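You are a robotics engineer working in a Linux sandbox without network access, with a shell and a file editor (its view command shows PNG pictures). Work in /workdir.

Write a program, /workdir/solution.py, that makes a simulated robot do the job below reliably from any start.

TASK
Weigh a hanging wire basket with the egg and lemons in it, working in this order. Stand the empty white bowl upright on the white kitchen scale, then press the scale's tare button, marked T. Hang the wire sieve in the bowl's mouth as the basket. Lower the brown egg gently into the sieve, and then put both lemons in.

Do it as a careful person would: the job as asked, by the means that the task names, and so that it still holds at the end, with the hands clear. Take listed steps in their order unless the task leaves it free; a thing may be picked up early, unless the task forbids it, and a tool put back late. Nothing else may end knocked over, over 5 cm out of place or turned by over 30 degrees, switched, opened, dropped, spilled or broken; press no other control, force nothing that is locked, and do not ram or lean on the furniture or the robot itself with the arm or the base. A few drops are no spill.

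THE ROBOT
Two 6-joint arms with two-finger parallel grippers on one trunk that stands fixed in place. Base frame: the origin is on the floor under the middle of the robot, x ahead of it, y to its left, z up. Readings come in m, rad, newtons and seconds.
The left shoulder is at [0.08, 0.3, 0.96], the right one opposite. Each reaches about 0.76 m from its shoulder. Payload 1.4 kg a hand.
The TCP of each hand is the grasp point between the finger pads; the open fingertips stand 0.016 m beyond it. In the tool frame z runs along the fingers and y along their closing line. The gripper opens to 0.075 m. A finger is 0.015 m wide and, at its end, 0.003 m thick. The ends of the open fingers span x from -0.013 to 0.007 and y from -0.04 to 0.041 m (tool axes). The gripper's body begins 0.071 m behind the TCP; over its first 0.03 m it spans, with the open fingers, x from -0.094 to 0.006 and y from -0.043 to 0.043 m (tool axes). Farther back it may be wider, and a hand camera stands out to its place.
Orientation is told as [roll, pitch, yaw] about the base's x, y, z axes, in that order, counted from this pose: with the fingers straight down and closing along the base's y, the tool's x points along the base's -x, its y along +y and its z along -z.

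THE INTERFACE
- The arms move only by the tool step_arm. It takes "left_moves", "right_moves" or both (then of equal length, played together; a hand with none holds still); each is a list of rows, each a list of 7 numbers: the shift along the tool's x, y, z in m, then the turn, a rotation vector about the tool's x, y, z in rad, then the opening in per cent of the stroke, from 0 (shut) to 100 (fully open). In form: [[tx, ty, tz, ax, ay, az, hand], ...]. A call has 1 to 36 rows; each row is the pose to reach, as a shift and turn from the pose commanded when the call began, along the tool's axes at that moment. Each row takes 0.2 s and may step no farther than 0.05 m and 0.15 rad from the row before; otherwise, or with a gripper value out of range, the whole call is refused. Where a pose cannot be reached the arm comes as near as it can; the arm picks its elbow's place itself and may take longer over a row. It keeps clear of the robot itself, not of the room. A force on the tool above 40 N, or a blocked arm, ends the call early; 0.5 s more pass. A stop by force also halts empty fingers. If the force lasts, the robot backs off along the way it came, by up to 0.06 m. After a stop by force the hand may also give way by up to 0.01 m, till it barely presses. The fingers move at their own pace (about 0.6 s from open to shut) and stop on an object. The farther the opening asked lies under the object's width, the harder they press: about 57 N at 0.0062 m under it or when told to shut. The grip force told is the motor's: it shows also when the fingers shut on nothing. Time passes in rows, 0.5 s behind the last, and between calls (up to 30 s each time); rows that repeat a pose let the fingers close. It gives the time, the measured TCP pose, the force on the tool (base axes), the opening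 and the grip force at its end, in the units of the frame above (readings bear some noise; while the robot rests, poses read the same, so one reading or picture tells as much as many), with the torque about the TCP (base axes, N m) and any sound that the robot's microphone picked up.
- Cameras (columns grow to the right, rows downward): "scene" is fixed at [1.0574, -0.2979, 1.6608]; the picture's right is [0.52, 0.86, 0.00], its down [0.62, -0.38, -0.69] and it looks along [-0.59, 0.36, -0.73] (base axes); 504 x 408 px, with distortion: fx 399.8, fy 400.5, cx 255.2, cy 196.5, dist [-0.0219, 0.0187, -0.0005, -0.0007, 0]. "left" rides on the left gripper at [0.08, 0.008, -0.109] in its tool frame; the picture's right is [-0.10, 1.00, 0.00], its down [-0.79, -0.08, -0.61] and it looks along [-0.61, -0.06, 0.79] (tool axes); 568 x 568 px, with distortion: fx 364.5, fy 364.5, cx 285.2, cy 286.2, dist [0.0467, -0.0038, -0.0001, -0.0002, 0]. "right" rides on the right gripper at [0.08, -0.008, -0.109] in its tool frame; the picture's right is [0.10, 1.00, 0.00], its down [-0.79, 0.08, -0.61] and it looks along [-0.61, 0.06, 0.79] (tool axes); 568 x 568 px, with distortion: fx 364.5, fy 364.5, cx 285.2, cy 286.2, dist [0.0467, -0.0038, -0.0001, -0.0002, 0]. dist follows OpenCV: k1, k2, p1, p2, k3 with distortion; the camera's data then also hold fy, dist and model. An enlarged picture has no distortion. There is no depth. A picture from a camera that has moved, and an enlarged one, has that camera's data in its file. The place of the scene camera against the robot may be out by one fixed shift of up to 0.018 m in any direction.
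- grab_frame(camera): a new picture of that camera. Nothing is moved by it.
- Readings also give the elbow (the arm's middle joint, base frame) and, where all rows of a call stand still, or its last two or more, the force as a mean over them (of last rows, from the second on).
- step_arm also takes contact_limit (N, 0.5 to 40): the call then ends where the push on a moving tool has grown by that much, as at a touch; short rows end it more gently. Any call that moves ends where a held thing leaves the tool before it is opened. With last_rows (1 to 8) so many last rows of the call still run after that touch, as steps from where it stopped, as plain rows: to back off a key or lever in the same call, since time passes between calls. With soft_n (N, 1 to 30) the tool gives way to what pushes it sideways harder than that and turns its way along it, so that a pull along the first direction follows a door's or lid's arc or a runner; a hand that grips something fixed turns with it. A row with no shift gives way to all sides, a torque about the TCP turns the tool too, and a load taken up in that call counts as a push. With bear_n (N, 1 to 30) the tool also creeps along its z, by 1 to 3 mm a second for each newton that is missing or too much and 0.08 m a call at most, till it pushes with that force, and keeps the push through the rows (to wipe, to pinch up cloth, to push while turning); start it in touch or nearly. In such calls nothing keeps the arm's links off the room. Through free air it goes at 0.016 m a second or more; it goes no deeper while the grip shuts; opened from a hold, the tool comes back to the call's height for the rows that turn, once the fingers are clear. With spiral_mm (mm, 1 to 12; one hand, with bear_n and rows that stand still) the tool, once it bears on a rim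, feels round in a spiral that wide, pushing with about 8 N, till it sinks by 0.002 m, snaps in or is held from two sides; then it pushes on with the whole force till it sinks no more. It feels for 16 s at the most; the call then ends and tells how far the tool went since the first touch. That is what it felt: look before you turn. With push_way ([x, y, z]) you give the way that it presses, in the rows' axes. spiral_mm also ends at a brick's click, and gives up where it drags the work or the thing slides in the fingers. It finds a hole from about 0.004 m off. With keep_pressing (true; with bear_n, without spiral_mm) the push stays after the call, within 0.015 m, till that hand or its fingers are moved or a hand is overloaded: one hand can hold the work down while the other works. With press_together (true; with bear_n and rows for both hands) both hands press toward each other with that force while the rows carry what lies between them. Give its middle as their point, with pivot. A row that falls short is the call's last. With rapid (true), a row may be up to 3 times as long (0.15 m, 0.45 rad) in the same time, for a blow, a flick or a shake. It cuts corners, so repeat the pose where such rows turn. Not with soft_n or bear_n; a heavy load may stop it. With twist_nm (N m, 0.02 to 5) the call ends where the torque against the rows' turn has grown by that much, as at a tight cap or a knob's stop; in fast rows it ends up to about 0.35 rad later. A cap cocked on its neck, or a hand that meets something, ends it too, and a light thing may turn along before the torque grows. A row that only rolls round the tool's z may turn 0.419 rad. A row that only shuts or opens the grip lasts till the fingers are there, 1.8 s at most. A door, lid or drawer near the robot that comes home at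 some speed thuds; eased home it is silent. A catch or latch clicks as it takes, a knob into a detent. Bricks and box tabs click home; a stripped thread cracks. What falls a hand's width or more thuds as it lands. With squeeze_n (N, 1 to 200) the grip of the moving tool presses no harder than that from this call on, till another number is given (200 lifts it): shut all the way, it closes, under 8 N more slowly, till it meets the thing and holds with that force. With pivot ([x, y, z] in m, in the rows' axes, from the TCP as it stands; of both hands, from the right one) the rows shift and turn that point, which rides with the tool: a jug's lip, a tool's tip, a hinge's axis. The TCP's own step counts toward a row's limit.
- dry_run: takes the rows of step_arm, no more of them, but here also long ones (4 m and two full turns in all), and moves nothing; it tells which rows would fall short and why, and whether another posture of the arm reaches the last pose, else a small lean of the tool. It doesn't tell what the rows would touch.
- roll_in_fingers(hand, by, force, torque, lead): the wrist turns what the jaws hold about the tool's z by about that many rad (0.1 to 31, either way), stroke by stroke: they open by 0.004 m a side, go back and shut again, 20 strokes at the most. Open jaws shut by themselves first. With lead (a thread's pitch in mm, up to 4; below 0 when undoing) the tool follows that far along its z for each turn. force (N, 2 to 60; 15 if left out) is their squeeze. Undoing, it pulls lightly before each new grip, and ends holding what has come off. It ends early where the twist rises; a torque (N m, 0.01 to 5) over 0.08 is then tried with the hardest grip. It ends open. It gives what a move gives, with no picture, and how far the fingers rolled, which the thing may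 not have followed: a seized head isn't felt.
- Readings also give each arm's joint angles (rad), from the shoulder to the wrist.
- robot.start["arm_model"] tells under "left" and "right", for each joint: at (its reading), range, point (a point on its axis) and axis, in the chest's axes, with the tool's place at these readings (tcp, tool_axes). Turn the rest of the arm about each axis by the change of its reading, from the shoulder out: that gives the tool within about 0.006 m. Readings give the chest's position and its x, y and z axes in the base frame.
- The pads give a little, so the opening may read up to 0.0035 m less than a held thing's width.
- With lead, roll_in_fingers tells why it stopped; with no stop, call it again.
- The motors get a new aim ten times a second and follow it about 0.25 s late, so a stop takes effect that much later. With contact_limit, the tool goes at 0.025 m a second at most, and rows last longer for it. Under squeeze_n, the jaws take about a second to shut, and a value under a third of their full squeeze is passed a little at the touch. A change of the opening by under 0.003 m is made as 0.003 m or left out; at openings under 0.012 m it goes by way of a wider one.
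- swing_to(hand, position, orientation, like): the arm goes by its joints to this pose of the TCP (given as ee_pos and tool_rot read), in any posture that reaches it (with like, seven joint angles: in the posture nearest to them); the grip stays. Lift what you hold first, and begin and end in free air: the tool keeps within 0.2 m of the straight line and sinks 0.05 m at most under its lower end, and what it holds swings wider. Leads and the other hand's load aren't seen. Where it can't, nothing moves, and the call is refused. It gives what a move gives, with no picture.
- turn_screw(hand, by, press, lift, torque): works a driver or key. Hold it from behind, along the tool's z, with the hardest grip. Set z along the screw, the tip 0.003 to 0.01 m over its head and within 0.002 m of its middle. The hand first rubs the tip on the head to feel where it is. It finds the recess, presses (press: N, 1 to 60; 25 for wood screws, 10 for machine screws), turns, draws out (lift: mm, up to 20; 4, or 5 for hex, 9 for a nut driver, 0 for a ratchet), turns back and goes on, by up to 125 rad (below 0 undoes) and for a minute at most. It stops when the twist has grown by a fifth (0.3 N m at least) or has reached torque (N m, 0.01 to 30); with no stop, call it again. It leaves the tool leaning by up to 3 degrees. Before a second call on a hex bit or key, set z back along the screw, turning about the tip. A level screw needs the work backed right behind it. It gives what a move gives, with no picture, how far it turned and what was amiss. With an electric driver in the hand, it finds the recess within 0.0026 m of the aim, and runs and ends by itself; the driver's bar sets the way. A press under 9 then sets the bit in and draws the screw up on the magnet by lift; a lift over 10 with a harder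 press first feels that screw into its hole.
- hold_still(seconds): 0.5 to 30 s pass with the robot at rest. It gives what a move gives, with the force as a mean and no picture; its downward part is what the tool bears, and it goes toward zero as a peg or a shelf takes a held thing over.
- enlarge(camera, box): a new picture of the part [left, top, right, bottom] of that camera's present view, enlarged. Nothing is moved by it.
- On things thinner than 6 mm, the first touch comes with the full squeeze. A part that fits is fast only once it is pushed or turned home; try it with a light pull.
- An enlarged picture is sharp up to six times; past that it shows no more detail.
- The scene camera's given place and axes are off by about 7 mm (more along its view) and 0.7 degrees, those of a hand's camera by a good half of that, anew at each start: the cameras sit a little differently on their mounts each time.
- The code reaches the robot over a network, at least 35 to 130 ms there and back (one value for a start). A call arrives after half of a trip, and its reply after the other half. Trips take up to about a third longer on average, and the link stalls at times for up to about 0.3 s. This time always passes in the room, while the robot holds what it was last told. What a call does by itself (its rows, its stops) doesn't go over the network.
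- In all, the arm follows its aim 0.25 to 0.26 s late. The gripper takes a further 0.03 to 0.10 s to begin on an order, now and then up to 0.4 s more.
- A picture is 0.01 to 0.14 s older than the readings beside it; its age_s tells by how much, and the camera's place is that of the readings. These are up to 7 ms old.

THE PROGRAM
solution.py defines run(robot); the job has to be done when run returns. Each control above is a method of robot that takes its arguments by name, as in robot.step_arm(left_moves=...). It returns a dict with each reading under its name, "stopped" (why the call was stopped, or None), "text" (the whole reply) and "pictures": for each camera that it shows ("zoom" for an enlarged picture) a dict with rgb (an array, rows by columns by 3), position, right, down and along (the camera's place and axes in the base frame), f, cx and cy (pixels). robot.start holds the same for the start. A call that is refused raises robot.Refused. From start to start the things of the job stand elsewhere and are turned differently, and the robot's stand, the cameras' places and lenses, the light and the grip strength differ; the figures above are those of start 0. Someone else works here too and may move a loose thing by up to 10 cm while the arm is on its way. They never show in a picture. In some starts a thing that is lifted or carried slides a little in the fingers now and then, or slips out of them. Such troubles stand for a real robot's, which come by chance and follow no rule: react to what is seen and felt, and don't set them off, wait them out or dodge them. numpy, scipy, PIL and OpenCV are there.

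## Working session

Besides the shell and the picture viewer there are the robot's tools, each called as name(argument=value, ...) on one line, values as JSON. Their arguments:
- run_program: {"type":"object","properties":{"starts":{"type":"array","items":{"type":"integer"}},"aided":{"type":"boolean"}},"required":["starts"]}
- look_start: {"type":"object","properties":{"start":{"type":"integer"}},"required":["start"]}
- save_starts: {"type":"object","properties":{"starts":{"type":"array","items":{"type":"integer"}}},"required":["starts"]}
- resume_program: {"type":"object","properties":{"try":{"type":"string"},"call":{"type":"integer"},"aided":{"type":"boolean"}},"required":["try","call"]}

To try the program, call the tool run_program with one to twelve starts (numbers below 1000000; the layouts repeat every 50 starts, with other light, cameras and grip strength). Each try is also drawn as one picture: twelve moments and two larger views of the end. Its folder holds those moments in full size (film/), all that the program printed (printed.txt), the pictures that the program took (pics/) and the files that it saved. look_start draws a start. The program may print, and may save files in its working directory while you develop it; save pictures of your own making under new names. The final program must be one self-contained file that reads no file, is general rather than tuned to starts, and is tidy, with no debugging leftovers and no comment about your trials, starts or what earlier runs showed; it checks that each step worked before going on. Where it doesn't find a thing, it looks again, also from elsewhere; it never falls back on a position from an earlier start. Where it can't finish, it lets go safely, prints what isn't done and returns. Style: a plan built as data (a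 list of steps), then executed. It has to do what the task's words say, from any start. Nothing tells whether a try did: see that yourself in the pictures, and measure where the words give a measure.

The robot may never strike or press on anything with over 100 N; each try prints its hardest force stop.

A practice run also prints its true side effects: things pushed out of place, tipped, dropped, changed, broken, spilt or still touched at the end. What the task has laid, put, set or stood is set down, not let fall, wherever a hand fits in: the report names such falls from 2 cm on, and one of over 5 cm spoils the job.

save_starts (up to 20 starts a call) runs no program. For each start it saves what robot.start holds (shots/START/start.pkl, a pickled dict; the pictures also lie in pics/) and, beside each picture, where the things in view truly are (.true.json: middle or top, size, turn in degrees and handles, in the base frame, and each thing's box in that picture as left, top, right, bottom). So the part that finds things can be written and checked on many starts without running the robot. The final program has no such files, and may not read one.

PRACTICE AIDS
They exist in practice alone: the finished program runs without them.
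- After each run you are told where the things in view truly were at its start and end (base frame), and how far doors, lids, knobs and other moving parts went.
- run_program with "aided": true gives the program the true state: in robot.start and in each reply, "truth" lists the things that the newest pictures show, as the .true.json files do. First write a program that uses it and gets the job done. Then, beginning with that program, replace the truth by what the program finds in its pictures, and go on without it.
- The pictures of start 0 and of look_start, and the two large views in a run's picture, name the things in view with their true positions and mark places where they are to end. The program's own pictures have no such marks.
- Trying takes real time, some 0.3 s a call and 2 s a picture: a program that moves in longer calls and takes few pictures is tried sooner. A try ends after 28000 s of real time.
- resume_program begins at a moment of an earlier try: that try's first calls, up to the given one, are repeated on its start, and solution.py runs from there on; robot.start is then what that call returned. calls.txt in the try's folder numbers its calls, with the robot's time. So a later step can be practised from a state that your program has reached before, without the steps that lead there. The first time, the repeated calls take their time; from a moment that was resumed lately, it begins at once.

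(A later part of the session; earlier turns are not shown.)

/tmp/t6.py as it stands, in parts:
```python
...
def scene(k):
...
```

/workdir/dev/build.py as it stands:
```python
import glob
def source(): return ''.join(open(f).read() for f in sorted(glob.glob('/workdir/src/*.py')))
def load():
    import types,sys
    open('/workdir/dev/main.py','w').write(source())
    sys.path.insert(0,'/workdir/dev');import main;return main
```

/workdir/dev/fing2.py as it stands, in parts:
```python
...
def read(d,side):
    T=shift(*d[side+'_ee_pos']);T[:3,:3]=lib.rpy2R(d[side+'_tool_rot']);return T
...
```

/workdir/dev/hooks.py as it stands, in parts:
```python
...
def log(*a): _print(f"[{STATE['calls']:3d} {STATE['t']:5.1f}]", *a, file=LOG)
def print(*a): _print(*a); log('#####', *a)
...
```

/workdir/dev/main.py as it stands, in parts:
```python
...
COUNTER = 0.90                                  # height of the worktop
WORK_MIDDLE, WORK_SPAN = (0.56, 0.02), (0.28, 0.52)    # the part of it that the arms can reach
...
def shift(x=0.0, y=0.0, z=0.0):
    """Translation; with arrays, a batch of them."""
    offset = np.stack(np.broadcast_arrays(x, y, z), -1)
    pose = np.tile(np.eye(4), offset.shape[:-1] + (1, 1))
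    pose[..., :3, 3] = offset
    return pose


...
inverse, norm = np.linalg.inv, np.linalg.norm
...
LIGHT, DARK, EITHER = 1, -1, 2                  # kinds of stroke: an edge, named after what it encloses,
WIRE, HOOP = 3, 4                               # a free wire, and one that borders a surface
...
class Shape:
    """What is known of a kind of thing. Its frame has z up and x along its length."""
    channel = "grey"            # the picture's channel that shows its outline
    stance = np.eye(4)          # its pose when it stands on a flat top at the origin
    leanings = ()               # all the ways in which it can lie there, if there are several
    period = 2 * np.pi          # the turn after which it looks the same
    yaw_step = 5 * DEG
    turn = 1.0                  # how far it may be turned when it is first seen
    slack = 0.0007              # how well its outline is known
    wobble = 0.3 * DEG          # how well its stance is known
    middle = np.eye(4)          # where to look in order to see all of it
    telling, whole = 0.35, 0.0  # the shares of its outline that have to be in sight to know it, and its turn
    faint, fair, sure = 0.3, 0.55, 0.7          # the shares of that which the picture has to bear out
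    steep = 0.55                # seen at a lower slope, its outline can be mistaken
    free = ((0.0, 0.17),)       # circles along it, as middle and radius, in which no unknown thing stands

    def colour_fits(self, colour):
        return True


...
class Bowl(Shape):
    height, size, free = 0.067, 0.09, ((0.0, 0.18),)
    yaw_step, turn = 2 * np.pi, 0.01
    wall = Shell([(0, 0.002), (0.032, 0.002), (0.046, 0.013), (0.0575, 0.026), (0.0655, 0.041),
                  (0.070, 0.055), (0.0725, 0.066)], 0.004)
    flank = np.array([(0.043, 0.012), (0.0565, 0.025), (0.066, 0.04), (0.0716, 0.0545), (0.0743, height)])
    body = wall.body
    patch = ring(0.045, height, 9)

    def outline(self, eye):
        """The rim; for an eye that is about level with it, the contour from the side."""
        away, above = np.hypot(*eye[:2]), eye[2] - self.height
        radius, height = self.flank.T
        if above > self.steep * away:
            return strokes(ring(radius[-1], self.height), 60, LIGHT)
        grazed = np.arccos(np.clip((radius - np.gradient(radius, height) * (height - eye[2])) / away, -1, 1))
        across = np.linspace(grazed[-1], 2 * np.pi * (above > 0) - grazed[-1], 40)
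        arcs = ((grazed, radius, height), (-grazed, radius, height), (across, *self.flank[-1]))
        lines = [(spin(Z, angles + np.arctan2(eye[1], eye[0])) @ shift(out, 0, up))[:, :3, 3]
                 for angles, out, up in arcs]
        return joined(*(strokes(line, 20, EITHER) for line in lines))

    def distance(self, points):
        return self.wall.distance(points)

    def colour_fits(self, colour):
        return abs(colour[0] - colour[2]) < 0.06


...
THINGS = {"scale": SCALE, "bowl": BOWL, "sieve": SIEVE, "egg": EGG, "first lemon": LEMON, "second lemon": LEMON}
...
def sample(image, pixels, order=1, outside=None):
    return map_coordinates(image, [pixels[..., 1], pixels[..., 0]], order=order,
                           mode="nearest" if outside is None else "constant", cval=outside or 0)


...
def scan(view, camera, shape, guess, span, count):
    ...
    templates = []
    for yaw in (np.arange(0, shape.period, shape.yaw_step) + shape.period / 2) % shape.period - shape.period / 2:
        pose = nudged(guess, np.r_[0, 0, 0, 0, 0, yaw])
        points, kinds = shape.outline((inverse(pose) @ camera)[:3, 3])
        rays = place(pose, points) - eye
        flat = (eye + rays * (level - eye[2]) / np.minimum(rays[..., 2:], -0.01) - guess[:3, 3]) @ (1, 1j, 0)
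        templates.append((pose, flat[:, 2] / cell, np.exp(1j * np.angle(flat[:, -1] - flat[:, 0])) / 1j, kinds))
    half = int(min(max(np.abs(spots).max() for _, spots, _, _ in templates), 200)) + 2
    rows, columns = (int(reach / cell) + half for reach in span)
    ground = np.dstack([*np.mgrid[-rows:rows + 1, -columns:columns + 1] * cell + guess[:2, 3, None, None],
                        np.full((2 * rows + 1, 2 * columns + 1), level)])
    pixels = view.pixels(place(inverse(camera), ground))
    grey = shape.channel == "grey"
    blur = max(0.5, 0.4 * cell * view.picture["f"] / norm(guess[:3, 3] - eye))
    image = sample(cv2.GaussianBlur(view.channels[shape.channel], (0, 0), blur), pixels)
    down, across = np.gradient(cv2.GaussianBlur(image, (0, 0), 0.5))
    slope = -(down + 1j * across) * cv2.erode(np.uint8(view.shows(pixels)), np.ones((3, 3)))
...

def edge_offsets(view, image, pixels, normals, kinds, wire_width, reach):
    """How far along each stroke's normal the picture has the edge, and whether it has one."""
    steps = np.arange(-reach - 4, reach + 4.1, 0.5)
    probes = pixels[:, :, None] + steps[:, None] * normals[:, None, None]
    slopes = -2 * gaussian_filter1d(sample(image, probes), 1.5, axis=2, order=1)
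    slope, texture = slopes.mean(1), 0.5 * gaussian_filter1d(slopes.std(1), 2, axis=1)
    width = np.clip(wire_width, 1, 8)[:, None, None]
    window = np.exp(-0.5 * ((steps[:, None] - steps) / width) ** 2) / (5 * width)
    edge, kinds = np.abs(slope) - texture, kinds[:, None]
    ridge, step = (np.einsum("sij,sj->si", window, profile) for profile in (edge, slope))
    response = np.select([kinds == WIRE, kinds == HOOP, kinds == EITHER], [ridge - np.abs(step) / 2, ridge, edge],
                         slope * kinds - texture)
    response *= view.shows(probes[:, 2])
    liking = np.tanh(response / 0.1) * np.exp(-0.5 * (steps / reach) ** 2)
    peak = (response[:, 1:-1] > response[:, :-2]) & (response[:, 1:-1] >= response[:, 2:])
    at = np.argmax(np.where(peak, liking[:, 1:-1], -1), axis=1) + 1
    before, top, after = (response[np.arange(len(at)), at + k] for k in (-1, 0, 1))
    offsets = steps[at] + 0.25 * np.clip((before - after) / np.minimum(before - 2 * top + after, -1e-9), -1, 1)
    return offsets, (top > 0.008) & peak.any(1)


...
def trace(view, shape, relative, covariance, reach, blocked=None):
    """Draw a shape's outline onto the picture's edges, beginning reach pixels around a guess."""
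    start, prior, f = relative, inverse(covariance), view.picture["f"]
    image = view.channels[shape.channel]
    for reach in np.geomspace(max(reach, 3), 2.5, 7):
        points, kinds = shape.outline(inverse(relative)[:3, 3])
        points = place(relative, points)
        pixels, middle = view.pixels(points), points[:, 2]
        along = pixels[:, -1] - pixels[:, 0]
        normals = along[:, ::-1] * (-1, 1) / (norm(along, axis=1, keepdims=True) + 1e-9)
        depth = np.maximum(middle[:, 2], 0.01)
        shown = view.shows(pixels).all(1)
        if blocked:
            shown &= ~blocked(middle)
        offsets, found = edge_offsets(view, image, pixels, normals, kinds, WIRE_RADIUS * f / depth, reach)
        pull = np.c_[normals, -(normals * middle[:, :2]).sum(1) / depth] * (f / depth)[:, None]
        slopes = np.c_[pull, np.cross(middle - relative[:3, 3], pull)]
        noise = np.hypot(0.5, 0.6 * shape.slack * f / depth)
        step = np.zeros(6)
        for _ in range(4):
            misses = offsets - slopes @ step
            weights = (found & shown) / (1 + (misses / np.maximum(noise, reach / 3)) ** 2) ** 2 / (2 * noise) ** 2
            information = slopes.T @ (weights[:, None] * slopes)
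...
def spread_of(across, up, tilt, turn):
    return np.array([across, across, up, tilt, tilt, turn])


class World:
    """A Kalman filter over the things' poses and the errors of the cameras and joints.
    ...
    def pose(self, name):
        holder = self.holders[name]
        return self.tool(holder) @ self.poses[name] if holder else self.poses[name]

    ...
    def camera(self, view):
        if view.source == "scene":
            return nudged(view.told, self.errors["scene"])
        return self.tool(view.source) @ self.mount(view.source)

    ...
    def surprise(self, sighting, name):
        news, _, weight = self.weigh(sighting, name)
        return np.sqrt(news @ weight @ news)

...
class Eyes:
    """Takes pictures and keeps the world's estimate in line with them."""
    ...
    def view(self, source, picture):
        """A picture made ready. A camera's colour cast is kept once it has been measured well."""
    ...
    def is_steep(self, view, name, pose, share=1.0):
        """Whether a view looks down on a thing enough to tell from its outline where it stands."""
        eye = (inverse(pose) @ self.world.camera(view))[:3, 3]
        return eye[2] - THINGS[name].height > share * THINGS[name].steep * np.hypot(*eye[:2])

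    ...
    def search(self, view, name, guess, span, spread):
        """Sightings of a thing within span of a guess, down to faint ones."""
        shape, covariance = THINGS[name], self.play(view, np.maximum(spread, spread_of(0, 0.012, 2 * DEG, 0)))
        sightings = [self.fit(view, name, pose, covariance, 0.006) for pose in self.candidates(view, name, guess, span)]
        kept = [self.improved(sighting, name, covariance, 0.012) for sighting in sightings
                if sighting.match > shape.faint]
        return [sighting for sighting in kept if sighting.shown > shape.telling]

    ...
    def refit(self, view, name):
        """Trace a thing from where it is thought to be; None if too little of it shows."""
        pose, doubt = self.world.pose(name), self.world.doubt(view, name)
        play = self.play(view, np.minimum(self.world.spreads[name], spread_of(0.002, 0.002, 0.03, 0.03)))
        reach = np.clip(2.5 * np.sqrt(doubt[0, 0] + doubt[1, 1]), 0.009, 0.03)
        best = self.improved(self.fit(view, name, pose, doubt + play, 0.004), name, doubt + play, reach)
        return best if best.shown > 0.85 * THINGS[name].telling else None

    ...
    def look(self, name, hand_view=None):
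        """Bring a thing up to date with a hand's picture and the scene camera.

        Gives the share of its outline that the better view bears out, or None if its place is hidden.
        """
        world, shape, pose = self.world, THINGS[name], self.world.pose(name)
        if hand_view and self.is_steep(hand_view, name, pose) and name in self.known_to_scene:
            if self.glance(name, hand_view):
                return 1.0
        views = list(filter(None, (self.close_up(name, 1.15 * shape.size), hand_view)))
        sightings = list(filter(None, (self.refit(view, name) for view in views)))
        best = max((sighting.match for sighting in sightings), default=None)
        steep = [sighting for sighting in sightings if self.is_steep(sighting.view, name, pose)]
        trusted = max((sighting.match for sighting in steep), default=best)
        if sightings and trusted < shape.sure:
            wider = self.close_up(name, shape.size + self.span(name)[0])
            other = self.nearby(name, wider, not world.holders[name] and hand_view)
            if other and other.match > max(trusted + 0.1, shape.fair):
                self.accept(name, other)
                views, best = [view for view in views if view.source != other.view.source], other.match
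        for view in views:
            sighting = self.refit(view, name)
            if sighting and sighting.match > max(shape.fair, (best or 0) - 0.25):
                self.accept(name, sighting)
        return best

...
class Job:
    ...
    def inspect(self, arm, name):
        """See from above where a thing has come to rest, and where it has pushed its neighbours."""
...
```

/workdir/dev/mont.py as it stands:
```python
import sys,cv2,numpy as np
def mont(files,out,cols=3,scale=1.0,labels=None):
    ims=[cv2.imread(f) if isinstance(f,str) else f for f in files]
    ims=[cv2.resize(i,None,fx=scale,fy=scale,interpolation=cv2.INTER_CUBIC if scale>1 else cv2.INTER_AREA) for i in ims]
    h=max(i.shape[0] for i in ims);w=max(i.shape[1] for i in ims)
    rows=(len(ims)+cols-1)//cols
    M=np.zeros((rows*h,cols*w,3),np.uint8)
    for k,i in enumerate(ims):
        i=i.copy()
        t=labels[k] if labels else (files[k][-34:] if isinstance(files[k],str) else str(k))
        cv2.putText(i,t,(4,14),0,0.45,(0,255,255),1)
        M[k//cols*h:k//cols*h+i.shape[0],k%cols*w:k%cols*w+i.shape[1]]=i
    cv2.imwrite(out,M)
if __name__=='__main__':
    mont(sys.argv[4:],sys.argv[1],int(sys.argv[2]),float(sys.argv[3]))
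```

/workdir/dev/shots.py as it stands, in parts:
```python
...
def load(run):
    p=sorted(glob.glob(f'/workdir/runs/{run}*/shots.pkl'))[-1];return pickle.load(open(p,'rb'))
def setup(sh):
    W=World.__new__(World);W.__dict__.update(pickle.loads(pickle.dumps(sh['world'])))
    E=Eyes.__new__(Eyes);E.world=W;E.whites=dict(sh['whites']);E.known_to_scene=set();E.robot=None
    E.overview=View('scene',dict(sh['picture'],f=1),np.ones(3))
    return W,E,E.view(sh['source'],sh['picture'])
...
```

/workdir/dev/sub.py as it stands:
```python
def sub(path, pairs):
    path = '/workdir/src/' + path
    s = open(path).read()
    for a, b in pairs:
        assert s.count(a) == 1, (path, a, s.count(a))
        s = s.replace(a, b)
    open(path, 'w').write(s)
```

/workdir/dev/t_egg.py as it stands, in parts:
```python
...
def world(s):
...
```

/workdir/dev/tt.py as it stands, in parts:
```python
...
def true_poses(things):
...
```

View /workdir/view/a.png

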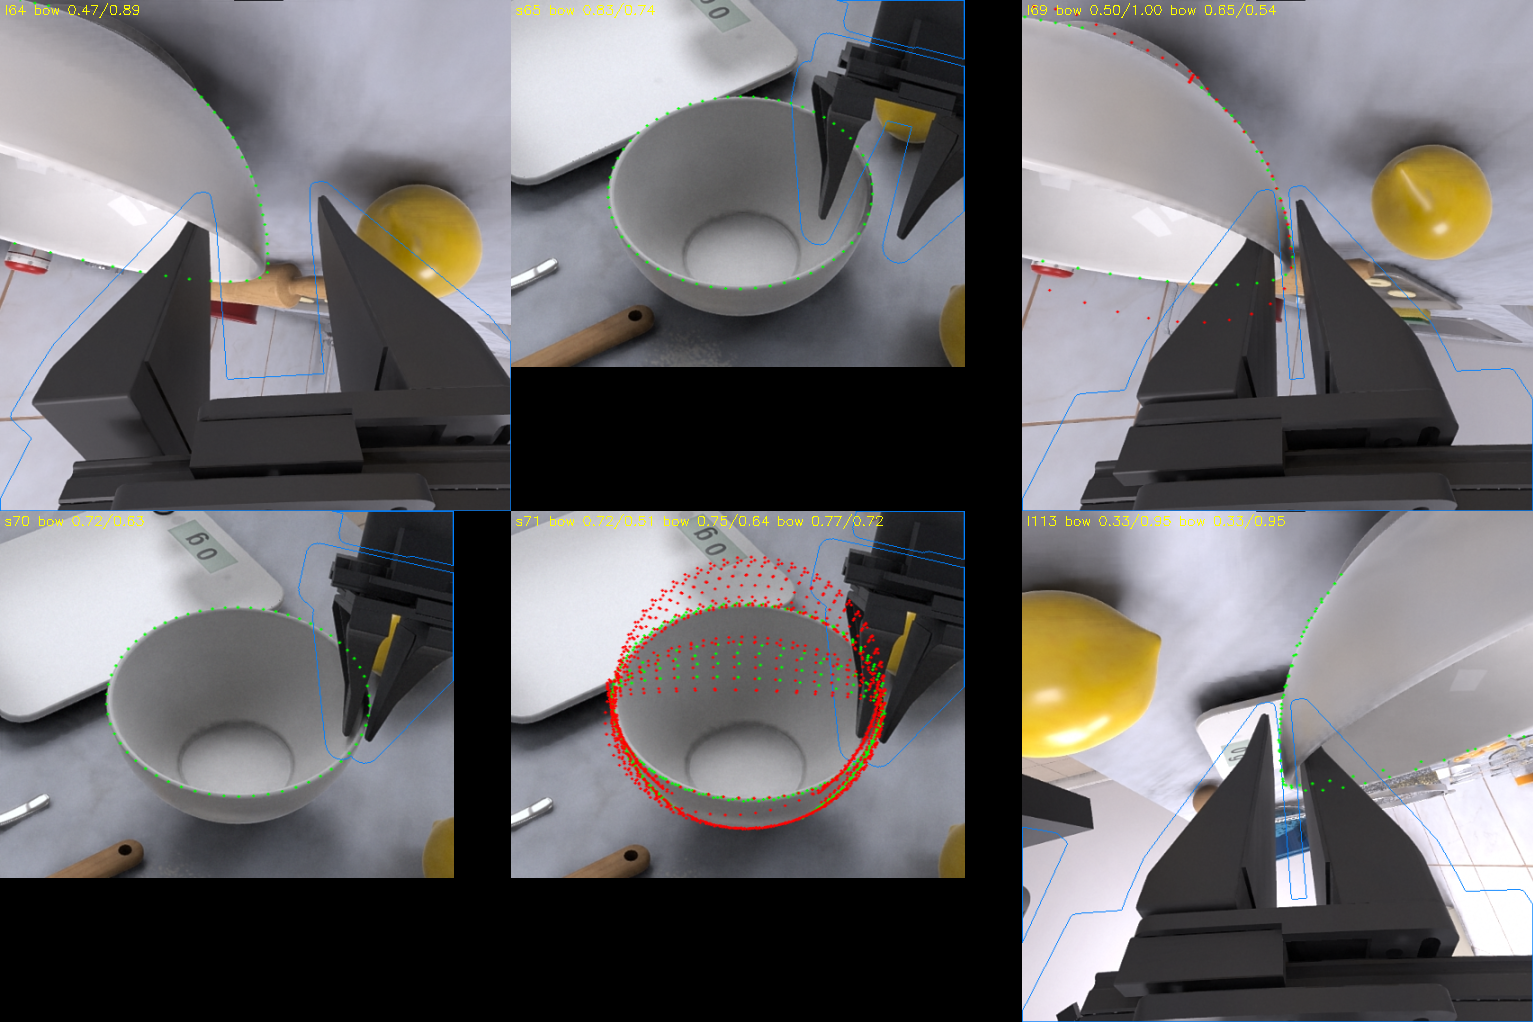

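```bash
cd /workdir && python3 - <<'EOF'
import glob,re
for d in sorted(glob.glob('runs/0[12]*/log.txt')):
    if d<'runs/015':continue
    for l in open(d):
        m=re.search(r'look (bowl|sieve) (None|[\d.]+) \[(.*?)\](.*)',l)
        if m and 'held' in l:
            f=m[3].split()
            if len(f)>8:
                first=[x for x in f[:4] if x.split(':')[0]!=f[6].split(':')[0]]
                print(d[5:-8],l[1:4],m[1],m[2],*first,'|',re.sub(r'at \[.*?\] ','',m[4])[:60])
EOF
```

```text
015_start104  59 bowl 0.94 s58:0.83/0.50/0.7 s58:0.83/0.50/1.0 l57:0.30/0.94/2.4 |  yaw 0 tilt 4.3 err [ 1.  -7.7  2. ] held [ 55.3 -57.5  38.3
015_start17  79 bowl 0.86 s78:0.83/0.64/0.4 s78:0.83/0.66/0.9 l77:0.52/1.00/0.7 |  yaw -25 tilt 1.6 err [ 1.  -5.7  1.6] held [ 39.3 -57.9  53
016_start101 127 sieve 0.94 s126:0.64/0.66/1.4 s126:0.64/0.67/1.4 r125:0.36/0.86/0.3 r125:0.32/0.94/0.7 |  yaw 1 tilt 5.1 err [4.8 6.6 2.1] held [-57.7   0.6 156.6] [
016_start112 127 sieve 0.71 s126:0.73/0.66/1.1 s126:0.72/0.68/1.2 r125:0.33/0.55/0.4 r125:0.31/0.71/3.0 |  yaw -0 tilt 2.2 err [10.1  1.7  2.4] held [-32.6   1.2 161.
018_start205  55 bowl 0.91 s54:0.68/0.68/0.9 s54:0.70/0.36/1.7 l53:0.37/0.91/0.9 |  yaw 1 tilt 0.7 err [  5.3 -10.    2.2] held [48.  55.1 43.6
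021_start209 130 sieve 0.48 s129:0.82/0.30/0.2 s129:0.77/0.48/2.6 r128:0.32/0.07/0.3 r128:0.37/0.20/2.6 |  yaw 19 tilt 3.6 err [11.4 -3.7 26.2] held [-68.   -3.8 151.
021_start209 135 sieve 0.73 s134:0.82/0.15/0.6 s134:0.79/0.16/1.7 r133:0.28/0.16/0.5 r133:0.42/0.51/2.3 |  yaw 19 tilt 13.4 err [ 0.2 -5.7  2. ] held [-21.7  -1.  164
021_start254 122 sieve 0.92 s121:0.62/0.23/0.5 s121:0.63/0.15/0.9 r120:0.47/0.26/0.7 r120:0.48/0.27/0.7 |  yaw 5 tilt 31.6 err [ 3.  -7.3  5.7] held [ 53.5  -1.8 154.
021_start255  60 bowl 1.0 s59:0.83/0.58/0.5 s59:0.83/0.34/1.6 l58:0.40/0.79/0.9 l58:0.45/0.89/1.7 |  yaw -0 tilt 3.0 err [  0.4 -10.5   1.5] held [ 46.2 -59.1  
022_start304  61 bowl 0.93 s60:0.75/0.51/0.9 s60:0.75/0.60/1.0 l59:0.28/0.94/1.2 |  yaw 1 tilt 0.6 err [ -0.8 -19.    7. ] held [51.7 57.5 34.4
023_start313  68 bowl 0.73 s67:0.83/0.58/0.6 s67:0.83/0.56/0.6 l66:0.45/0.96/1.1 |  yaw 6 tilt 20.1 err [ 1.4 26.   2.6] held [56.  54.7 37.4] 
025_start21  57 bowl 1.0 s56:0.72/0.65/1.2 s56:0.72/0.65/1.1 l55:0.50/1.00/1.2 |  yaw 0 tilt 0.6 err [ 6.  -5.9  1. ] held [ 38.7 -58.4  53. 
025_start23  66 bowl 0.76 s65:0.70/0.64/0.7 s65:0.70/0.52/1.6 l64:0.60/0.94/1.0 |  yaw 2 tilt 12.7 err [ 6.2 12.1 -1.5] held [ 17.5 -55.3  69.
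025_start23 132 sieve 0.87 s131:0.74/0.15/0.4 s131:0.69/0.25/1.5 r130:0.40/0.25/0.8 r130:0.44/0.22/2.5 |  yaw 2 tilt 3.4 err [1.  5.9 1.2] held [-31.3   2.6 156.6] [
025_start23 136 sieve 0.95 s135:0.63/0.30/0.5 s135:0.75/0.16/1.8 r134:0.26/0.73/0.6 r134:0.26/0.69/0.7 |  yaw 6 tilt 13.9 err [ 2.4  4.  -0.4] held [ 12.3  -0.4 159.
025_start353  70 bowl 0.94 s69:0.85/0.69/1.3 s69:0.85/0.63/1.3 l68:0.47/0.79/1.3 l68:0.38/0.96/1.8 |  yaw -1 tilt 2.4 err [-2.1 -5.2  0.1] held [ 44.7 -59.6  47.
025_start353 140 sieve 0.91 s139:0.76/0.10/0.5 s139:0.78/0.14/0.7 r138:0.28/0.32/0.6 r138:0.32/0.38/0.6 |  yaw 22 tilt 14.2 err [ 2.5  3.8 -3.1] held [  2.    1.7 163
025_start360  49 bowl 0.91 s48:0.83/0.62/0.5 s48:0.85/0.53/0.7 l47:0.57/0.91/0.8 |  yaw -1 tilt 4.0 err [ 3.  -3.5  0.3] held [27.9 52.4 63.4] 
025_start363  67 bowl 0.97 s66:0.82/0.65/0.7 s66:0.83/0.38/1.3 l65:0.57/0.97/0.9 |  yaw -0 tilt 1.0 err [7.5 0.4 0.2] held [35.6 55.8 55.7] [-1
026_start410 111 sieve 0.95 s110:0.82/0.33/1.2 s110:0.91/0.45/2.9 r109:0.31/0.00/0.2 r109:0.29/0.93/1.7 |  yaw 4 tilt 22.8 err [6.8 2.8 2.4] held [10.8 60.9 89.4] [ -
027_start104  67 bowl 0.9 s66:0.82/0.57/1.3 s66:0.82/0.49/1.2 l65:0.42/0.64/1.9 l65:0.33/0.90/3.2 |  yaw 1 tilt 4.2 err [  7.8 -12.7   0.7] held [ 50.4 -58.2  3
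027_start209 156 sieve 0.83 s155:0.80/0.36/0.8 s155:0.83/0.49/1.7 r154:0.29/0.15/0.7 r154:0.24/0.12/0.7 |  yaw 20 tilt 22.9 err [-2.6 -2.2 -1.9] held [ 12.7   4.2 166
027_start21  71 bowl 0.76 s70:0.72/0.63/1.6 l69:0.50/1.00/1.7 |  yaw -0 tilt 20.2 err [20.  13.4  1.8] held [ 20.2 -59.8  64
027_start21 115 bowl 0.75 s114:0.83/0.58/0.5 s114:0.85/0.53/0.8 l113:0.33/0.95/0.9 |  yaw 5 tilt 16.6 err [ 0.3 16.5  1.9] held [56.6 54.8 39.7] 
```

```bash
cd /workdir/dev && cat > mk_bowl.py <<'EOF'
from shots import *
out=[]
for p in sorted(glob.glob('/workdir/runs/0[12]*/shots.pkl')):
    run=p.split('/')[-2]
    if run<'015':continue
    S=pickle.load(open(p,'rb'));last=None
    for s in S:
        F=[f for f in s['fits'] if f['name']=='bowl']
        if not F or 'bowl' not in s['world']['poses'] or not s['truth']:continue
        t=[x for x in s['truth'] if x['name']=='cereal bowl']
        if not t or max(f['shown'] for f in F[:2])<.3: continue
        if len(F)>6:continue
        W=World.__new__(World);W.__dict__.update(s['world'])
        if norm((W.pose('bowl')@shift(z=.034))[:3,3]-t[0]['centre'])>.04: continue
        s=dict(s,run=run,fits=F[:2],true=t[0]);out.append(s)
pickle.dump(out,open('/tmp/bowl.pkl','wb'));print(len(out))
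m=np.array([max(f['match'] for f in s['fits']) for s in out]);sc=np.array([s['source']=='scene' for s in out]);held=np.array([bool(s['world']['holders']['bowl']) for s in out])
np.set_printoptions(precision=2)
for a,k in (('scene free',sc&~held),('scene held',sc&held),('hand free',~sc&~held),('hand held',~sc&held)):print(a,k.sum(),np.percentile(m[k],[0,1,5,10,25,50]))
low=sorted([s for s in out if s['source']=='scene' and s['picture']['f']>600],key=lambda s:max(f['match'] for f in s['fits']))[:30:2][:12]
o=[]
for s in low:
    W,E,v=setup(s);im=lib.bgr(v.picture['rgb']);f=s['fits'][0]
    o.append((im,f"{s['run']} {s['call']} {f['match']:.2f}"))
mont([a for a,b in o],'/workdir/view/a.png',4,.75,[b for a,b in o])
EOF
python3 mk_bowl.py; ls -la /tmp/bowl.pkl
```

```text
1720
scene free 598 [0.06 0.3  0.68 0.73 0.82 0.93]
scene held 212 [0.5  0.58 0.66 0.75 0.91 0.96]
hand free 704 [0.   0.42 0.64 0.73 0.81 0.9 ]
hand held 206 [0.39 0.62 0.78 0.88 0.91 0.96]
-rw-r--r-- 1 agent agent 1474780177 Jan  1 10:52 /tmp/bowl.pkl
```

View /workdir/view/a.png

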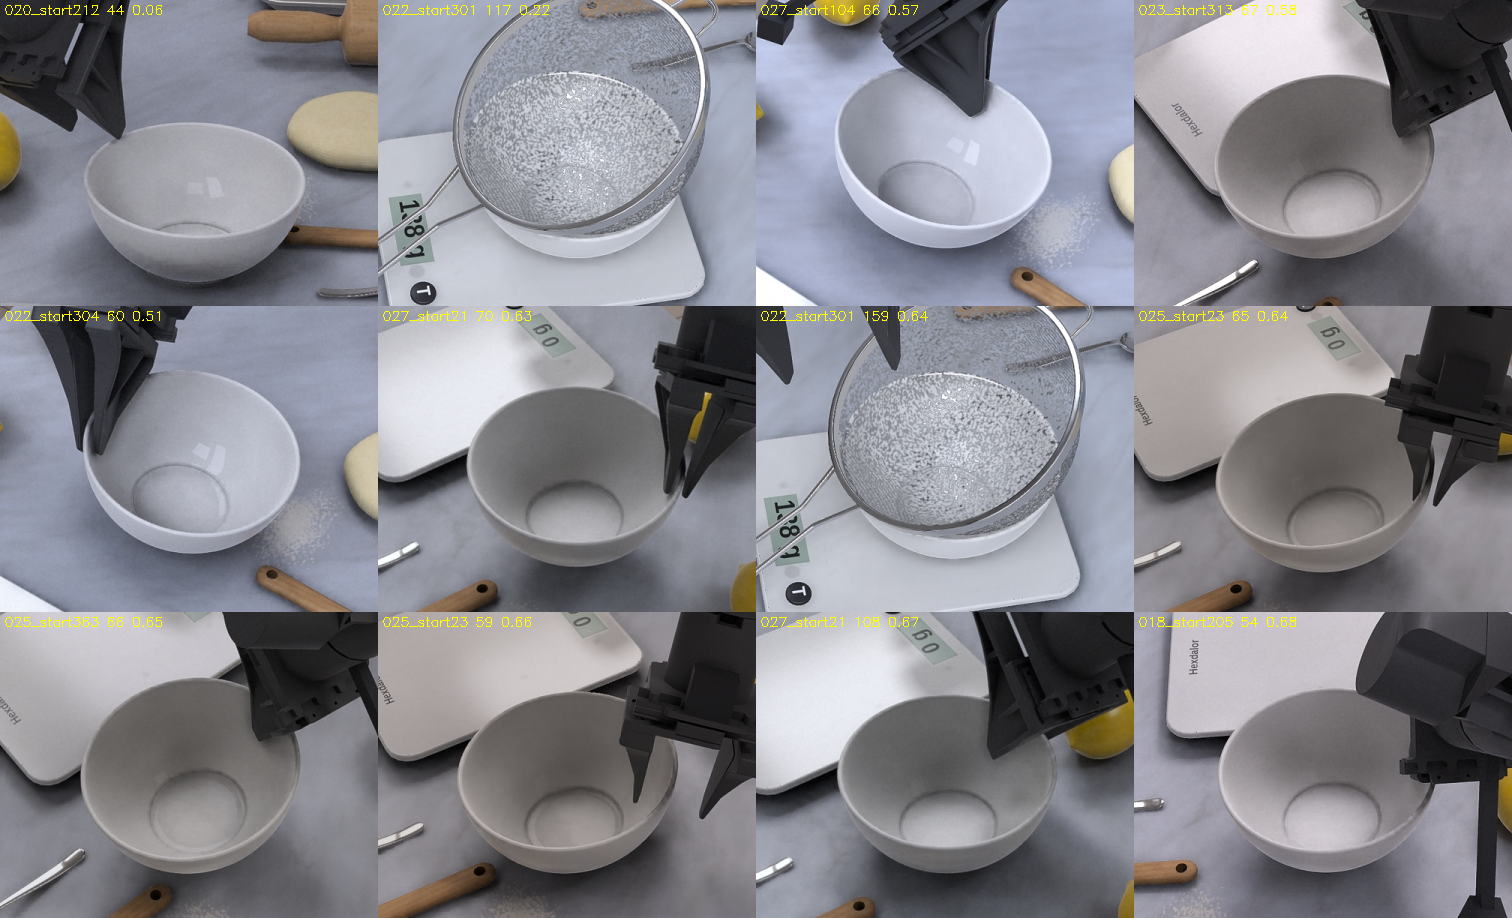

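```bash
cd /workdir/dev && cat > t_bowl.py <<'EOF'
from shots import *
import main,time
D=pickle.load(open('/tmp/bowl.pkl','rb'))
part=int(sys.argv[1]);mode=sys.argv[2]
old=Bowl.outline
def far_either(self,eye):
    away, above = np.hypot(*eye[:2]), eye[2] - self.height
    pts,k=old(self,eye)
    if above > self.steep * away:
        k=np.where(pts[:,2,:2]@eye[:2]<0.2*away*.0743,EITHER,LIGHT)
    return pts,k
out=[]
for s in D[part::6]:
    if s['source']=='scene' and s['picture']['f']<600: pass
    W,E,v=setup(s)
    if not E.is_steep(v,'bowl',W.pose('bowl')):continue
    r=[]
    for f in (old,far_either):
        Bowl.outline=f;r.append(E.refit(v,'bowl'))
    if not all(r):continue
    cam=W.camera(v);d=(cam@r[1].relative-cam@r[0].relative)@[0,0,.067,1]
    out.append((s['run'],s['call'],s['source']=='scene',bool(W.holders['bowl']),r[0].match,r[1].match,d[:3]*1e3,W.surprise(r[0],'bowl'),W.surprise(r[1],'bowl')))
pickle.dump(out,open(f'/tmp/tb{part}.pkl','wb'))
EOF
cat > t_bowl_r.py <<'EOF'
import pickle,glob,numpy as np
np.set_printoptions(precision=2,suppress=True)
O=sum((pickle.load(open(f,'rb')) for f in glob.glob('/tmp/tb?.pkl')),[])
for nm,f in (('scene free',lambda o:o[2] and not o[3]),('scene held',lambda o:o[2] and o[3]),('hand',lambda o:not o[2])):
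    K=[o for o in O if f(o)];q=[0,2,5,10,25,50]
    print(nm,len(K),np.percentile([o[4] for o in K],q),np.percentile([o[5] for o in K],q),'shift',np.percentile([np.linalg.norm(o[6]) for o in K],[50,90,99]),'sur',np.percentile([o[7] for o in K],[50,90,99]),np.percentile([o[8] for o in K],[50,90,99]))
EOF
time (python3 t_bowl.py 0 a & python3 t_bowl.py 3 a; wait); python3 t_bowl_r.py
```

```text
scene free 213 [0.06 0.64 0.68 0.73 0.83 0.93] [0.09 0.61 0.66 0.72 0.82 0.93] shift [0.21 1.76 3.44] sur [1.2  2.22 2.85] [1.15 2.25 2.97]
scene held 73 [0.5  0.58 0.64 0.75 0.94 0.98] [0.55 0.63 0.82 0.88 0.94 0.98] shift [0.13 2.37 3.38] sur [0.63 1.14 1.99] [0.7  1.13 2.12]
hand 109 [0.47 0.58 0.65 0.77 0.93 0.96] [0.34 0.57 0.75 0.81 0.89 0.95] shift [0.01 2.9  7.9 ] sur [0.86 1.51 2.31] [0.88 1.68 2.48]
real	0m24.037s
user	0m42.057s
sys	0m3.383s
```

```bash
cd /workdir/dev && cat > t_bowl.py <<'EOF'
from shots import *
import main,time,inspect
D=pickle.load(open('/tmp/bowl.pkl','rb'))
part=int(sys.argv[1]);w=float(sys.argv[2]);lim=float(sys.argv[3])
src=inspect.getsource(main.edge_offsets).replace("[kinds == WIRE,","[kinds == 5, kinds == WIRE,").replace("[ridge - np.abs(step) / 2,",f"[np.maximum(slope, -{w} * slope) - texture, ridge - np.abs(step) / 2,")
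exec(src,main.__dict__)
old=Bowl.outline
def far_either(self,eye):
    away, above = np.hypot(*eye[:2]), eye[2] - self.height
    pts,k=old(self,eye)
    if above > self.steep * away:
        k=np.where(pts[:,2,:2]@eye[:2]<lim*away*.0743,5,LIGHT)
    return pts,k
out=[]
for s in D[part::6]:
    W,E,v=setup(s)
    if not E.is_steep(v,'bowl',W.pose('bowl')):continue
    r=[]
    for f in (old,far_either):
        Bowl.outline=f;r.append(E.refit(v,'bowl'))
    if not all(r):continue
    cam=W.camera(v);d=(cam@r[1].relative-cam@r[0].relative)@[0,0,.067,1]
    out.append((s['run'],s['call'],s['source']=='scene',bool(W.holders['bowl']),r[0].match,r[1].match,d[:3]*1e3,W.surprise(r[0],'bowl'),W.surprise(r[1],'bowl')))
pickle.dump(out,open(f'/tmp/tb{part}.pkl','wb'))
EOF
for a in "0.25 0.2" "0.25 2" "0.12 2"; do echo $a; (python3 t_bowl.py 0 $a & python3 t_bowl.py 3 $a; wait); python3 t_bowl_r.py; done
```

```text
0.25 0.2
scene free 213 [0.06 0.64 0.68 0.73 0.83 0.93] [0.06 0.67 0.72 0.8  0.87 0.95] shift [0.   0.73 1.2 ] sur [1.2  2.22 2.85] [1.18 2.17 2.85]
scene held 73 [0.5  0.58 0.64 0.75 0.94 0.98] [0.48 0.58 0.76 0.91 0.96 0.98] shift [0.   1.49 2.86] sur [0.63 1.14 1.99] [0.63 1.14 2.03]
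hand 110 [0.47 0.58 0.65 0.77 0.93 0.96] [0.47 0.61 0.79 0.88 0.93 0.96] shift [0.   0.15 2.47] sur [0.86 1.51 2.3 ] [0.86 1.49 2.28]
0.25 2
scene free 213 [0.06 0.64 0.68 0.73 0.83 0.93] [0.06 0.67 0.72 0.8  0.88 0.95] shift [0.   0.77 1.77] sur [1.2  2.22 2.85] [1.18 2.17 2.85]
scene held 73 [0.5  0.58 0.64 0.75 0.94 0.98] [0.48 0.58 0.78 0.92 0.96 1.  ] shift [0.   1.29 2.86] sur [0.63 1.14 1.99] [0.63 1.14 2.03]
hand 110 [0.47 0.58 0.65 0.77 0.93 0.96] [0.47 0.61 0.79 0.88 0.93 0.96] shift [0.   0.21 2.51] sur [0.86 1.51 2.3 ] [0.86 1.46 2.28]
0.12 2
scene free 213 [0.06 0.64 0.68 0.73 0.83 0.93] [0.06 0.65 0.73 0.78 0.87 0.93] shift [0.   0.29 1.67] sur [1.2  2.22 2.85] [1.2  2.2  2.85]
scene held 73 [0.5  0.58 0.64 0.75 0.94 0.98] [0.5  0.59 0.7  0.84 0.94 0.98] shift [0.   0.84 1.53] sur [0.63 1.14 1.99] [0.63 1.15 1.99]
hand 110 [0.47 0.58 0.65 0.77 0.93 0.96] [0.47 0.61 0.77 0.85 0.93 0.96] shift [0.   0.02 1.2 ] sur [0.86 1.51 2.3 ] [0.86 1.48 2.3 ]
```

```bash
cd /workdir && python3 - <<'EOF'
exec(open('/workdir/dev/sub.py').read())
sub('b_shapes.py', [('''    steep = 0.55                # seen at a lower slope, its outline can be mistaken
''','''    steep = 0.55                # seen at a lower slope, its outline can be mistaken
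    contrary = 0.0              # how much an edge counts where the background is the lighter side
'''),('''    yaw_step, turn = 2 * np.pi, 0.01
''','''    yaw_step, turn, contrary = 2 * np.pi, 0.01, 0.25
''')])
sub('c_vision.py', [('''def edge_offsets(view, image, pixels,''','''def edge_offsets(view, shape, pixels,'''),
('gaussian_filter1d(sample(image, probes), 1.5','gaussian_filter1d(sample(view.channels[shape.channel], probes), 1.5'),
('''                         slope * kinds - texture)''','''                         np.maximum(slope * kinds, -shape.contrary * slope) - texture)'''),
('''    image = view.channels[shape.channel]
    for reach in''','''    for reach in'''),
('edge_offsets(view, image, pixels, normals, kinds, WIRE','edge_offsets(view, shape, pixels, normals, kinds, WIRE')])
sub('e_eyes.py', [('''        trusted = max((sighting.match for sighting in steep), default=best)
''','''        trusted = max((sighting.match for sighting in steep), default=best)
        if sightings and world.holders[name]:
            trusted = (trusted + best) / 2
''')])
EOF
grep -n "edge_offsets" dev/*.py | grep -v main.py | grep -v final_v1; cat dev/t_all.py; cat dev/t_find.py | head -40; cat dev/t_held.py
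```

```text
dev/fing2.py:30:        off,f=edge_offsets(v,v.channels['grey'],px,n,k,np.ones(len(k)),5)
dev/t_bowl.py:5:src=inspect.getsource(main.edge_offsets).replace("[kinds == WIRE,","[kinds == 5, kinds == WIRE,").replace("[ridge - np.abs(step) / 2,",f"[np.maximum(slope, -{w} * slope) - texture, ridge - np.abs(step) / 2,")
dev/t_sv.py:10:    off,f=edge_offsets(v,v.channels[shape.channel],px,n,kinds,WIRE_RADIUS*v.picture['f']/P[:,2,2],4)[:2]
dev/t_z.py:11:    off,found=edge_offsets(v,v.channels[s.channel],px,nm,kinds,WIRE_RADIUS*F/d,2.5);ok=found&(abs(off)<1.8*np.hypot(.5,.6*s.slack*F/d))
"refit every saved first fit of a thing with the present code; old and new matches"
from shots import *
from multiprocessing import Pool
n=sys.argv[1]
def one(p):
    o=[]
    for sh in pickle.load(open(p,'rb')):
        fs=[f for f in sh['fits'] if f['name']==n]
        if not fs or n not in sh['world']['poses']: continue
        W,E,v=setup(sh);f=E.refit(v,n)
        old=max(f['match'] for f in fs[:2])
        if f and old>.6:o.append((p.split('/')[-2],sh['source'],sh['call'],old,f.match,f.shown,W.surprise(f,n)))
    return o
if __name__=='__main__':
    o=sum(Pool(2).map(one,sorted(glob.glob('/workdir/runs/01[56]*/shots.pkl'))),[])
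    for src in(1,0):
        a=np.array([x[3:] for x in o if (x[1]=='scene')==src]);print('scene' if src else 'hand',len(a),'old',np.percentile(a[:,0],[2,10,50])*100,'new',np.percentile(a[:,1],[2,10,50])*100,'surprise',np.percentile(a[:,3],[50,90,99]))
    print(' '.join(f'{r}:{c}({s[0]} {a:.2f}>{b:.2f})' for r,s,c,a,b,_,_ in sorted(o,key=lambda x:x[4])[:8]))
"search in the start pictures without any zoom: best true and best false candidate"
import build;M=build.load()
from main import *
import pickle,json,glob,tt,sys,time
from multiprocessing import Pool
class R: pass
def one(s):
    d=pickle.load(open(f'/workdir/shots/{s}/start.pkl','rb'))
    T=tt.true_poses(json.load(open(glob.glob(f'/workdir/shots/{s}/pics/*scene.true.json')[0]))['things'])
    r=R();r.start=d;W=World(d);E=Eyes(r,W);v=E.view('scene',d['pictures']['scene']);out=f'{s:2d}'
    for n in ['scale','bowl','sieve','egg','first lemon']:
        sh=THINGS[n];g=shift(*WORK_MIDDLE,COUNTER)@sh.stance;sp=spread_of(0.1,sh.slack,sh.wobble,sh.turn)
        cov=E.play(v,np.maximum(sp,spread_of(0,.012,2*DEG,0)));tr=[];fa=[]
        for k,p in enumerate(scan(v,W.camera(v),sh,g,WORK_SPAN,6)):
            f=E.fit(v,n,p,cov,.005)
            ok=any(norm((p-T[m])[:2,3])<.035 and (sh.period<4 or sh is BOWL or abs((yaw_of(p)-yaw_of(T[m])+np.pi)%(2*np.pi)-np.pi)<.3) for m in T if THINGS[m] is sh)
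            if f.shown>.4:(tr if ok else fa).append((f.match,k))
        out+=f" | {n[-5:]} "+','.join(f'{m:.2f}#{k}' for m,k in tr[:2]).ljust(6)+f' x{max(fa,default=(0,0))[0]:.2f}'
    return out
if __name__=='__main__':
    print('\n'.join(Pool(2).map(one,range(20))))
"t_held.py name runs : search a held thing in all logged views"
from shots import *
n=sys.argv[1]
for r in sys.argv[2:]:
    o=[]
    for s in load(r):
        if s['world']['holders'].get(n) and any(f['name']==n for f in s['fits']):
            W,E,v=setup(s);g0=E.refit(v,n);g=E.search(v,n,W.pose(n),None,W.spreads[n]);t=W.tool(W.holders[n])
            x=f"{s['source'][0]}{s['call']} {g0.match if g0 else -1:.2f}>"
            if g: d=gap(inverse(t)@W.camera(v)@g.relative,W.poses[n]);x+=f"{g.match:.2f} {np.degrees(d[4]):.0f}d {norm(d[:3])*1e3:.0f}mm"
            o.append(x)
    print(r,' | '.join(o))
```

```bash
cd /workdir/dev && cat > t_fb.py <<'EOF'
"bowl search in start pictures: true and best false match, with and without contrary"
import build;M=build.load()
from main import *
import pickle,json,glob,tt,sys,time,os
from multiprocessing import Pool
class R: pass
def one(s):
    d=pickle.load(open(f'/workdir/shots/{s}/start.pkl','rb'))
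    T=tt.true_poses(json.load(open(glob.glob(f'/workdir/shots/{s}/pics/*scene.true.json')[0]))['things'])
    r=R();r.start=d;W=World(d);E=Eyes(r,W);v=E.view('scene',d['pictures']['scene']);out=[]
    for c in (0,.25):
        Bowl.contrary=c;n='bowl'
        sh=THINGS[n];g=shift(*WORK_MIDDLE,COUNTER)@sh.stance;sp=spread_of(0.1,sh.slack,sh.wobble,sh.turn)
        F=E.search(v,n,g,WORK_SPAN,sp);ok=[norm((f.guess-T[n])[:2,3])<.05 for f in F]
        out+=[max([f.match for f,o in zip(F,ok) if o],default=0),max([f.match for f,o in zip(F,ok) if not o],default=0)]
    return out
if __name__=='__main__':
    S=sorted(int(x) for x in os.listdir('/workdir/shots'));a=np.array(Pool(2).map(one,S))
    np.set_printoptions(precision=2,suppress=True)
    for k in range(4):print(np.percentile(a[:,k],[0,5,25,50,75,95,100]))
    print('margin',np.sort(a[:,0]-a[:,1])[:6],np.sort(a[:,2]-a[:,3])[:6])
EOF
time python3 t_fb.py; for n in egg sieve; do python3 t_all.py $n; done
```

```text
[0.7  0.77 0.85 0.93 0.97 1.   1.  ]
[0.   0.37 0.46 0.52 0.58 0.65 0.7 ]
[0.75 0.83 0.9  0.93 0.97 1.   1.  ]
[0.   0.4  0.46 0.53 0.62 0.65 0.7 ]
margin [0.   0.13 0.25 0.27 0.28 0.28] [0.13 0.18 0.22 0.25 0.28 0.28]
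scene 159 old [ 78.1  81.2 100. ] new [ 4.2 22.1 95.8] surprise [0.7 1.2 1.5]
hand 176 old [71.9 75.  85.7] new [70.3 75.  84.4] surprise [0.8 1.1 2. ]
015_start19:198(s 1.00>0.00) 015_start56:230(s 1.00>0.00) 016_start112:214(s 0.79>0.00) 015_start104:243(s 0.81>0.04) 016_start101:286(s 0.89>0.07) 016_start116:210(s 1.00>0.09) 016_start116:248(s 1.00>0.09) 016_start113:240(s 1.00>0.10)
scene 353 old [62.  70.  81.2] new [65.7 74.6 87.8] surprise [1.  1.9 2.6]
hand 296 old [64.8 72.4 86.3] new [44.2 74.2 88.7] surprise [1.  1.9 3. ]
016_start116:103(s 0.61>0.09) 015_start19:24(l 0.81>0.19) 015_start56:27(l 0.77>0.22) 016_start118:24(l 0.74>0.23) 016_start105:121(r 0.80>0.30) 016_start116:25(l 0.84>0.41) 016_start115:24(l 0.68>0.42) 015_start53:127(r 0.68>0.44)
real	0m13.885s
user	0m23.564s
sys	0m1.327s
```

```bash
cd /workdir/dev && sed -i "s#/workdir/runs/01\[56\]\*#/workdir/runs/02[57]*#" t_all.py && for n in egg sieve 'first lemon' scale bowl; do python3 t_all.py "$n"; done
```

```text
scene 130 old [ 71.1  78.1 100. ] new [ 0.  60.9 95.5] surprise [0.9 1.4 1.5]
hand 155 old [68.8 75.  87.5] new [69.4 75.3 87.5] surprise [0.8 1.2 1.7]
025_start353:224(s 1.00>0.00) 025_start353:249(s 1.00>0.00) 025_start363:205(s 1.00>0.00) 027_start209:281(s 1.00>0.00) 027_start410:227(s 1.00>0.00) 025_start350:216(s 1.00>0.06) 027_start104:264(s 0.78>0.06) 027_start256:216(s 1.00>0.06)
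scene 254 old [66.7 73.8 88.2] new [66.7 73.8 88.2] surprise [1.  1.7 3.8]
hand 204 old [65.  76.6 90. ] new [49.9 75.2 90.3] surprise [1.1 2.  3.6]
027_start209:26(l 0.81>0.23) 027_start428:24(l 0.76>0.28) 027_start256:24(l 0.91>0.29) 027_start21:33(l 0.81>0.46) 027_start209:163(r 0.60>0.49) 027_start410:22(l 0.66>0.58) 025_start359:120(r 0.74>0.58) 025_start23:34(l 0.65>0.61)
scene 123 old [ 83.1  93.8 100. ] new [ 83.1  93.8 100. ] surprise [0.7 0.9 1.2]
hand 134 old [66.  75.  96.9] new [ 0.  62.5 94.1] surprise [0.7 1.  1.7]
025_start353:24(l 1.00>0.00) 025_start363:23(r 1.00>0.00) 027_start21:302(l 1.00>0.00) 027_start256:213(l 0.91>0.00) 025_start366:232(s 0.67>0.07) 025_start363:202(l 1.00>0.47) 027_start410:189(l 0.75>0.47) 027_start428:206(r 1.00>0.47)
scene 126 old [71.5 77.3 88.2] new [68.4 76.8 88.2] surprise [0.9 1.7 2.3]
hand 150 old [76.2 82.7 97.9] new [35.  80.2 97.5] surprise [0.9 1.7 2.9]
027_start209:26(l 1.00>0.27) 027_start104:24(l 1.00>0.27) 027_start256:34(r 0.96>0.33) 027_start428:24(l 0.95>0.35) 027_start256:24(l 1.00>0.45) 027_start410:16(l 1.00>0.48) 025_start360:82(s 0.62>0.62) 025_start360:76(s 0.67>0.67)
scene 161 old [63.5 68.9 90. ] new [65.3 76.7 95. ] surprise [0.8 2.  2.6]
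hand 185 old [65.  79.2 93.9] new [52.  79.6 93.8] surprise [0.9 1.6 2.7]
025_start353:45(s 1.00>0.06) 025_start363:38(s 0.84>0.12) 027_start21:33(l 0.95>0.24) 025_start363:23(r 0.87>0.34) 027_start209:154(r 0.82>0.45) 027_start104:24(l 1.00>0.47) 025_start353:24(l 0.93>0.55) 025_start21:120(r 0.66>0.63)
```

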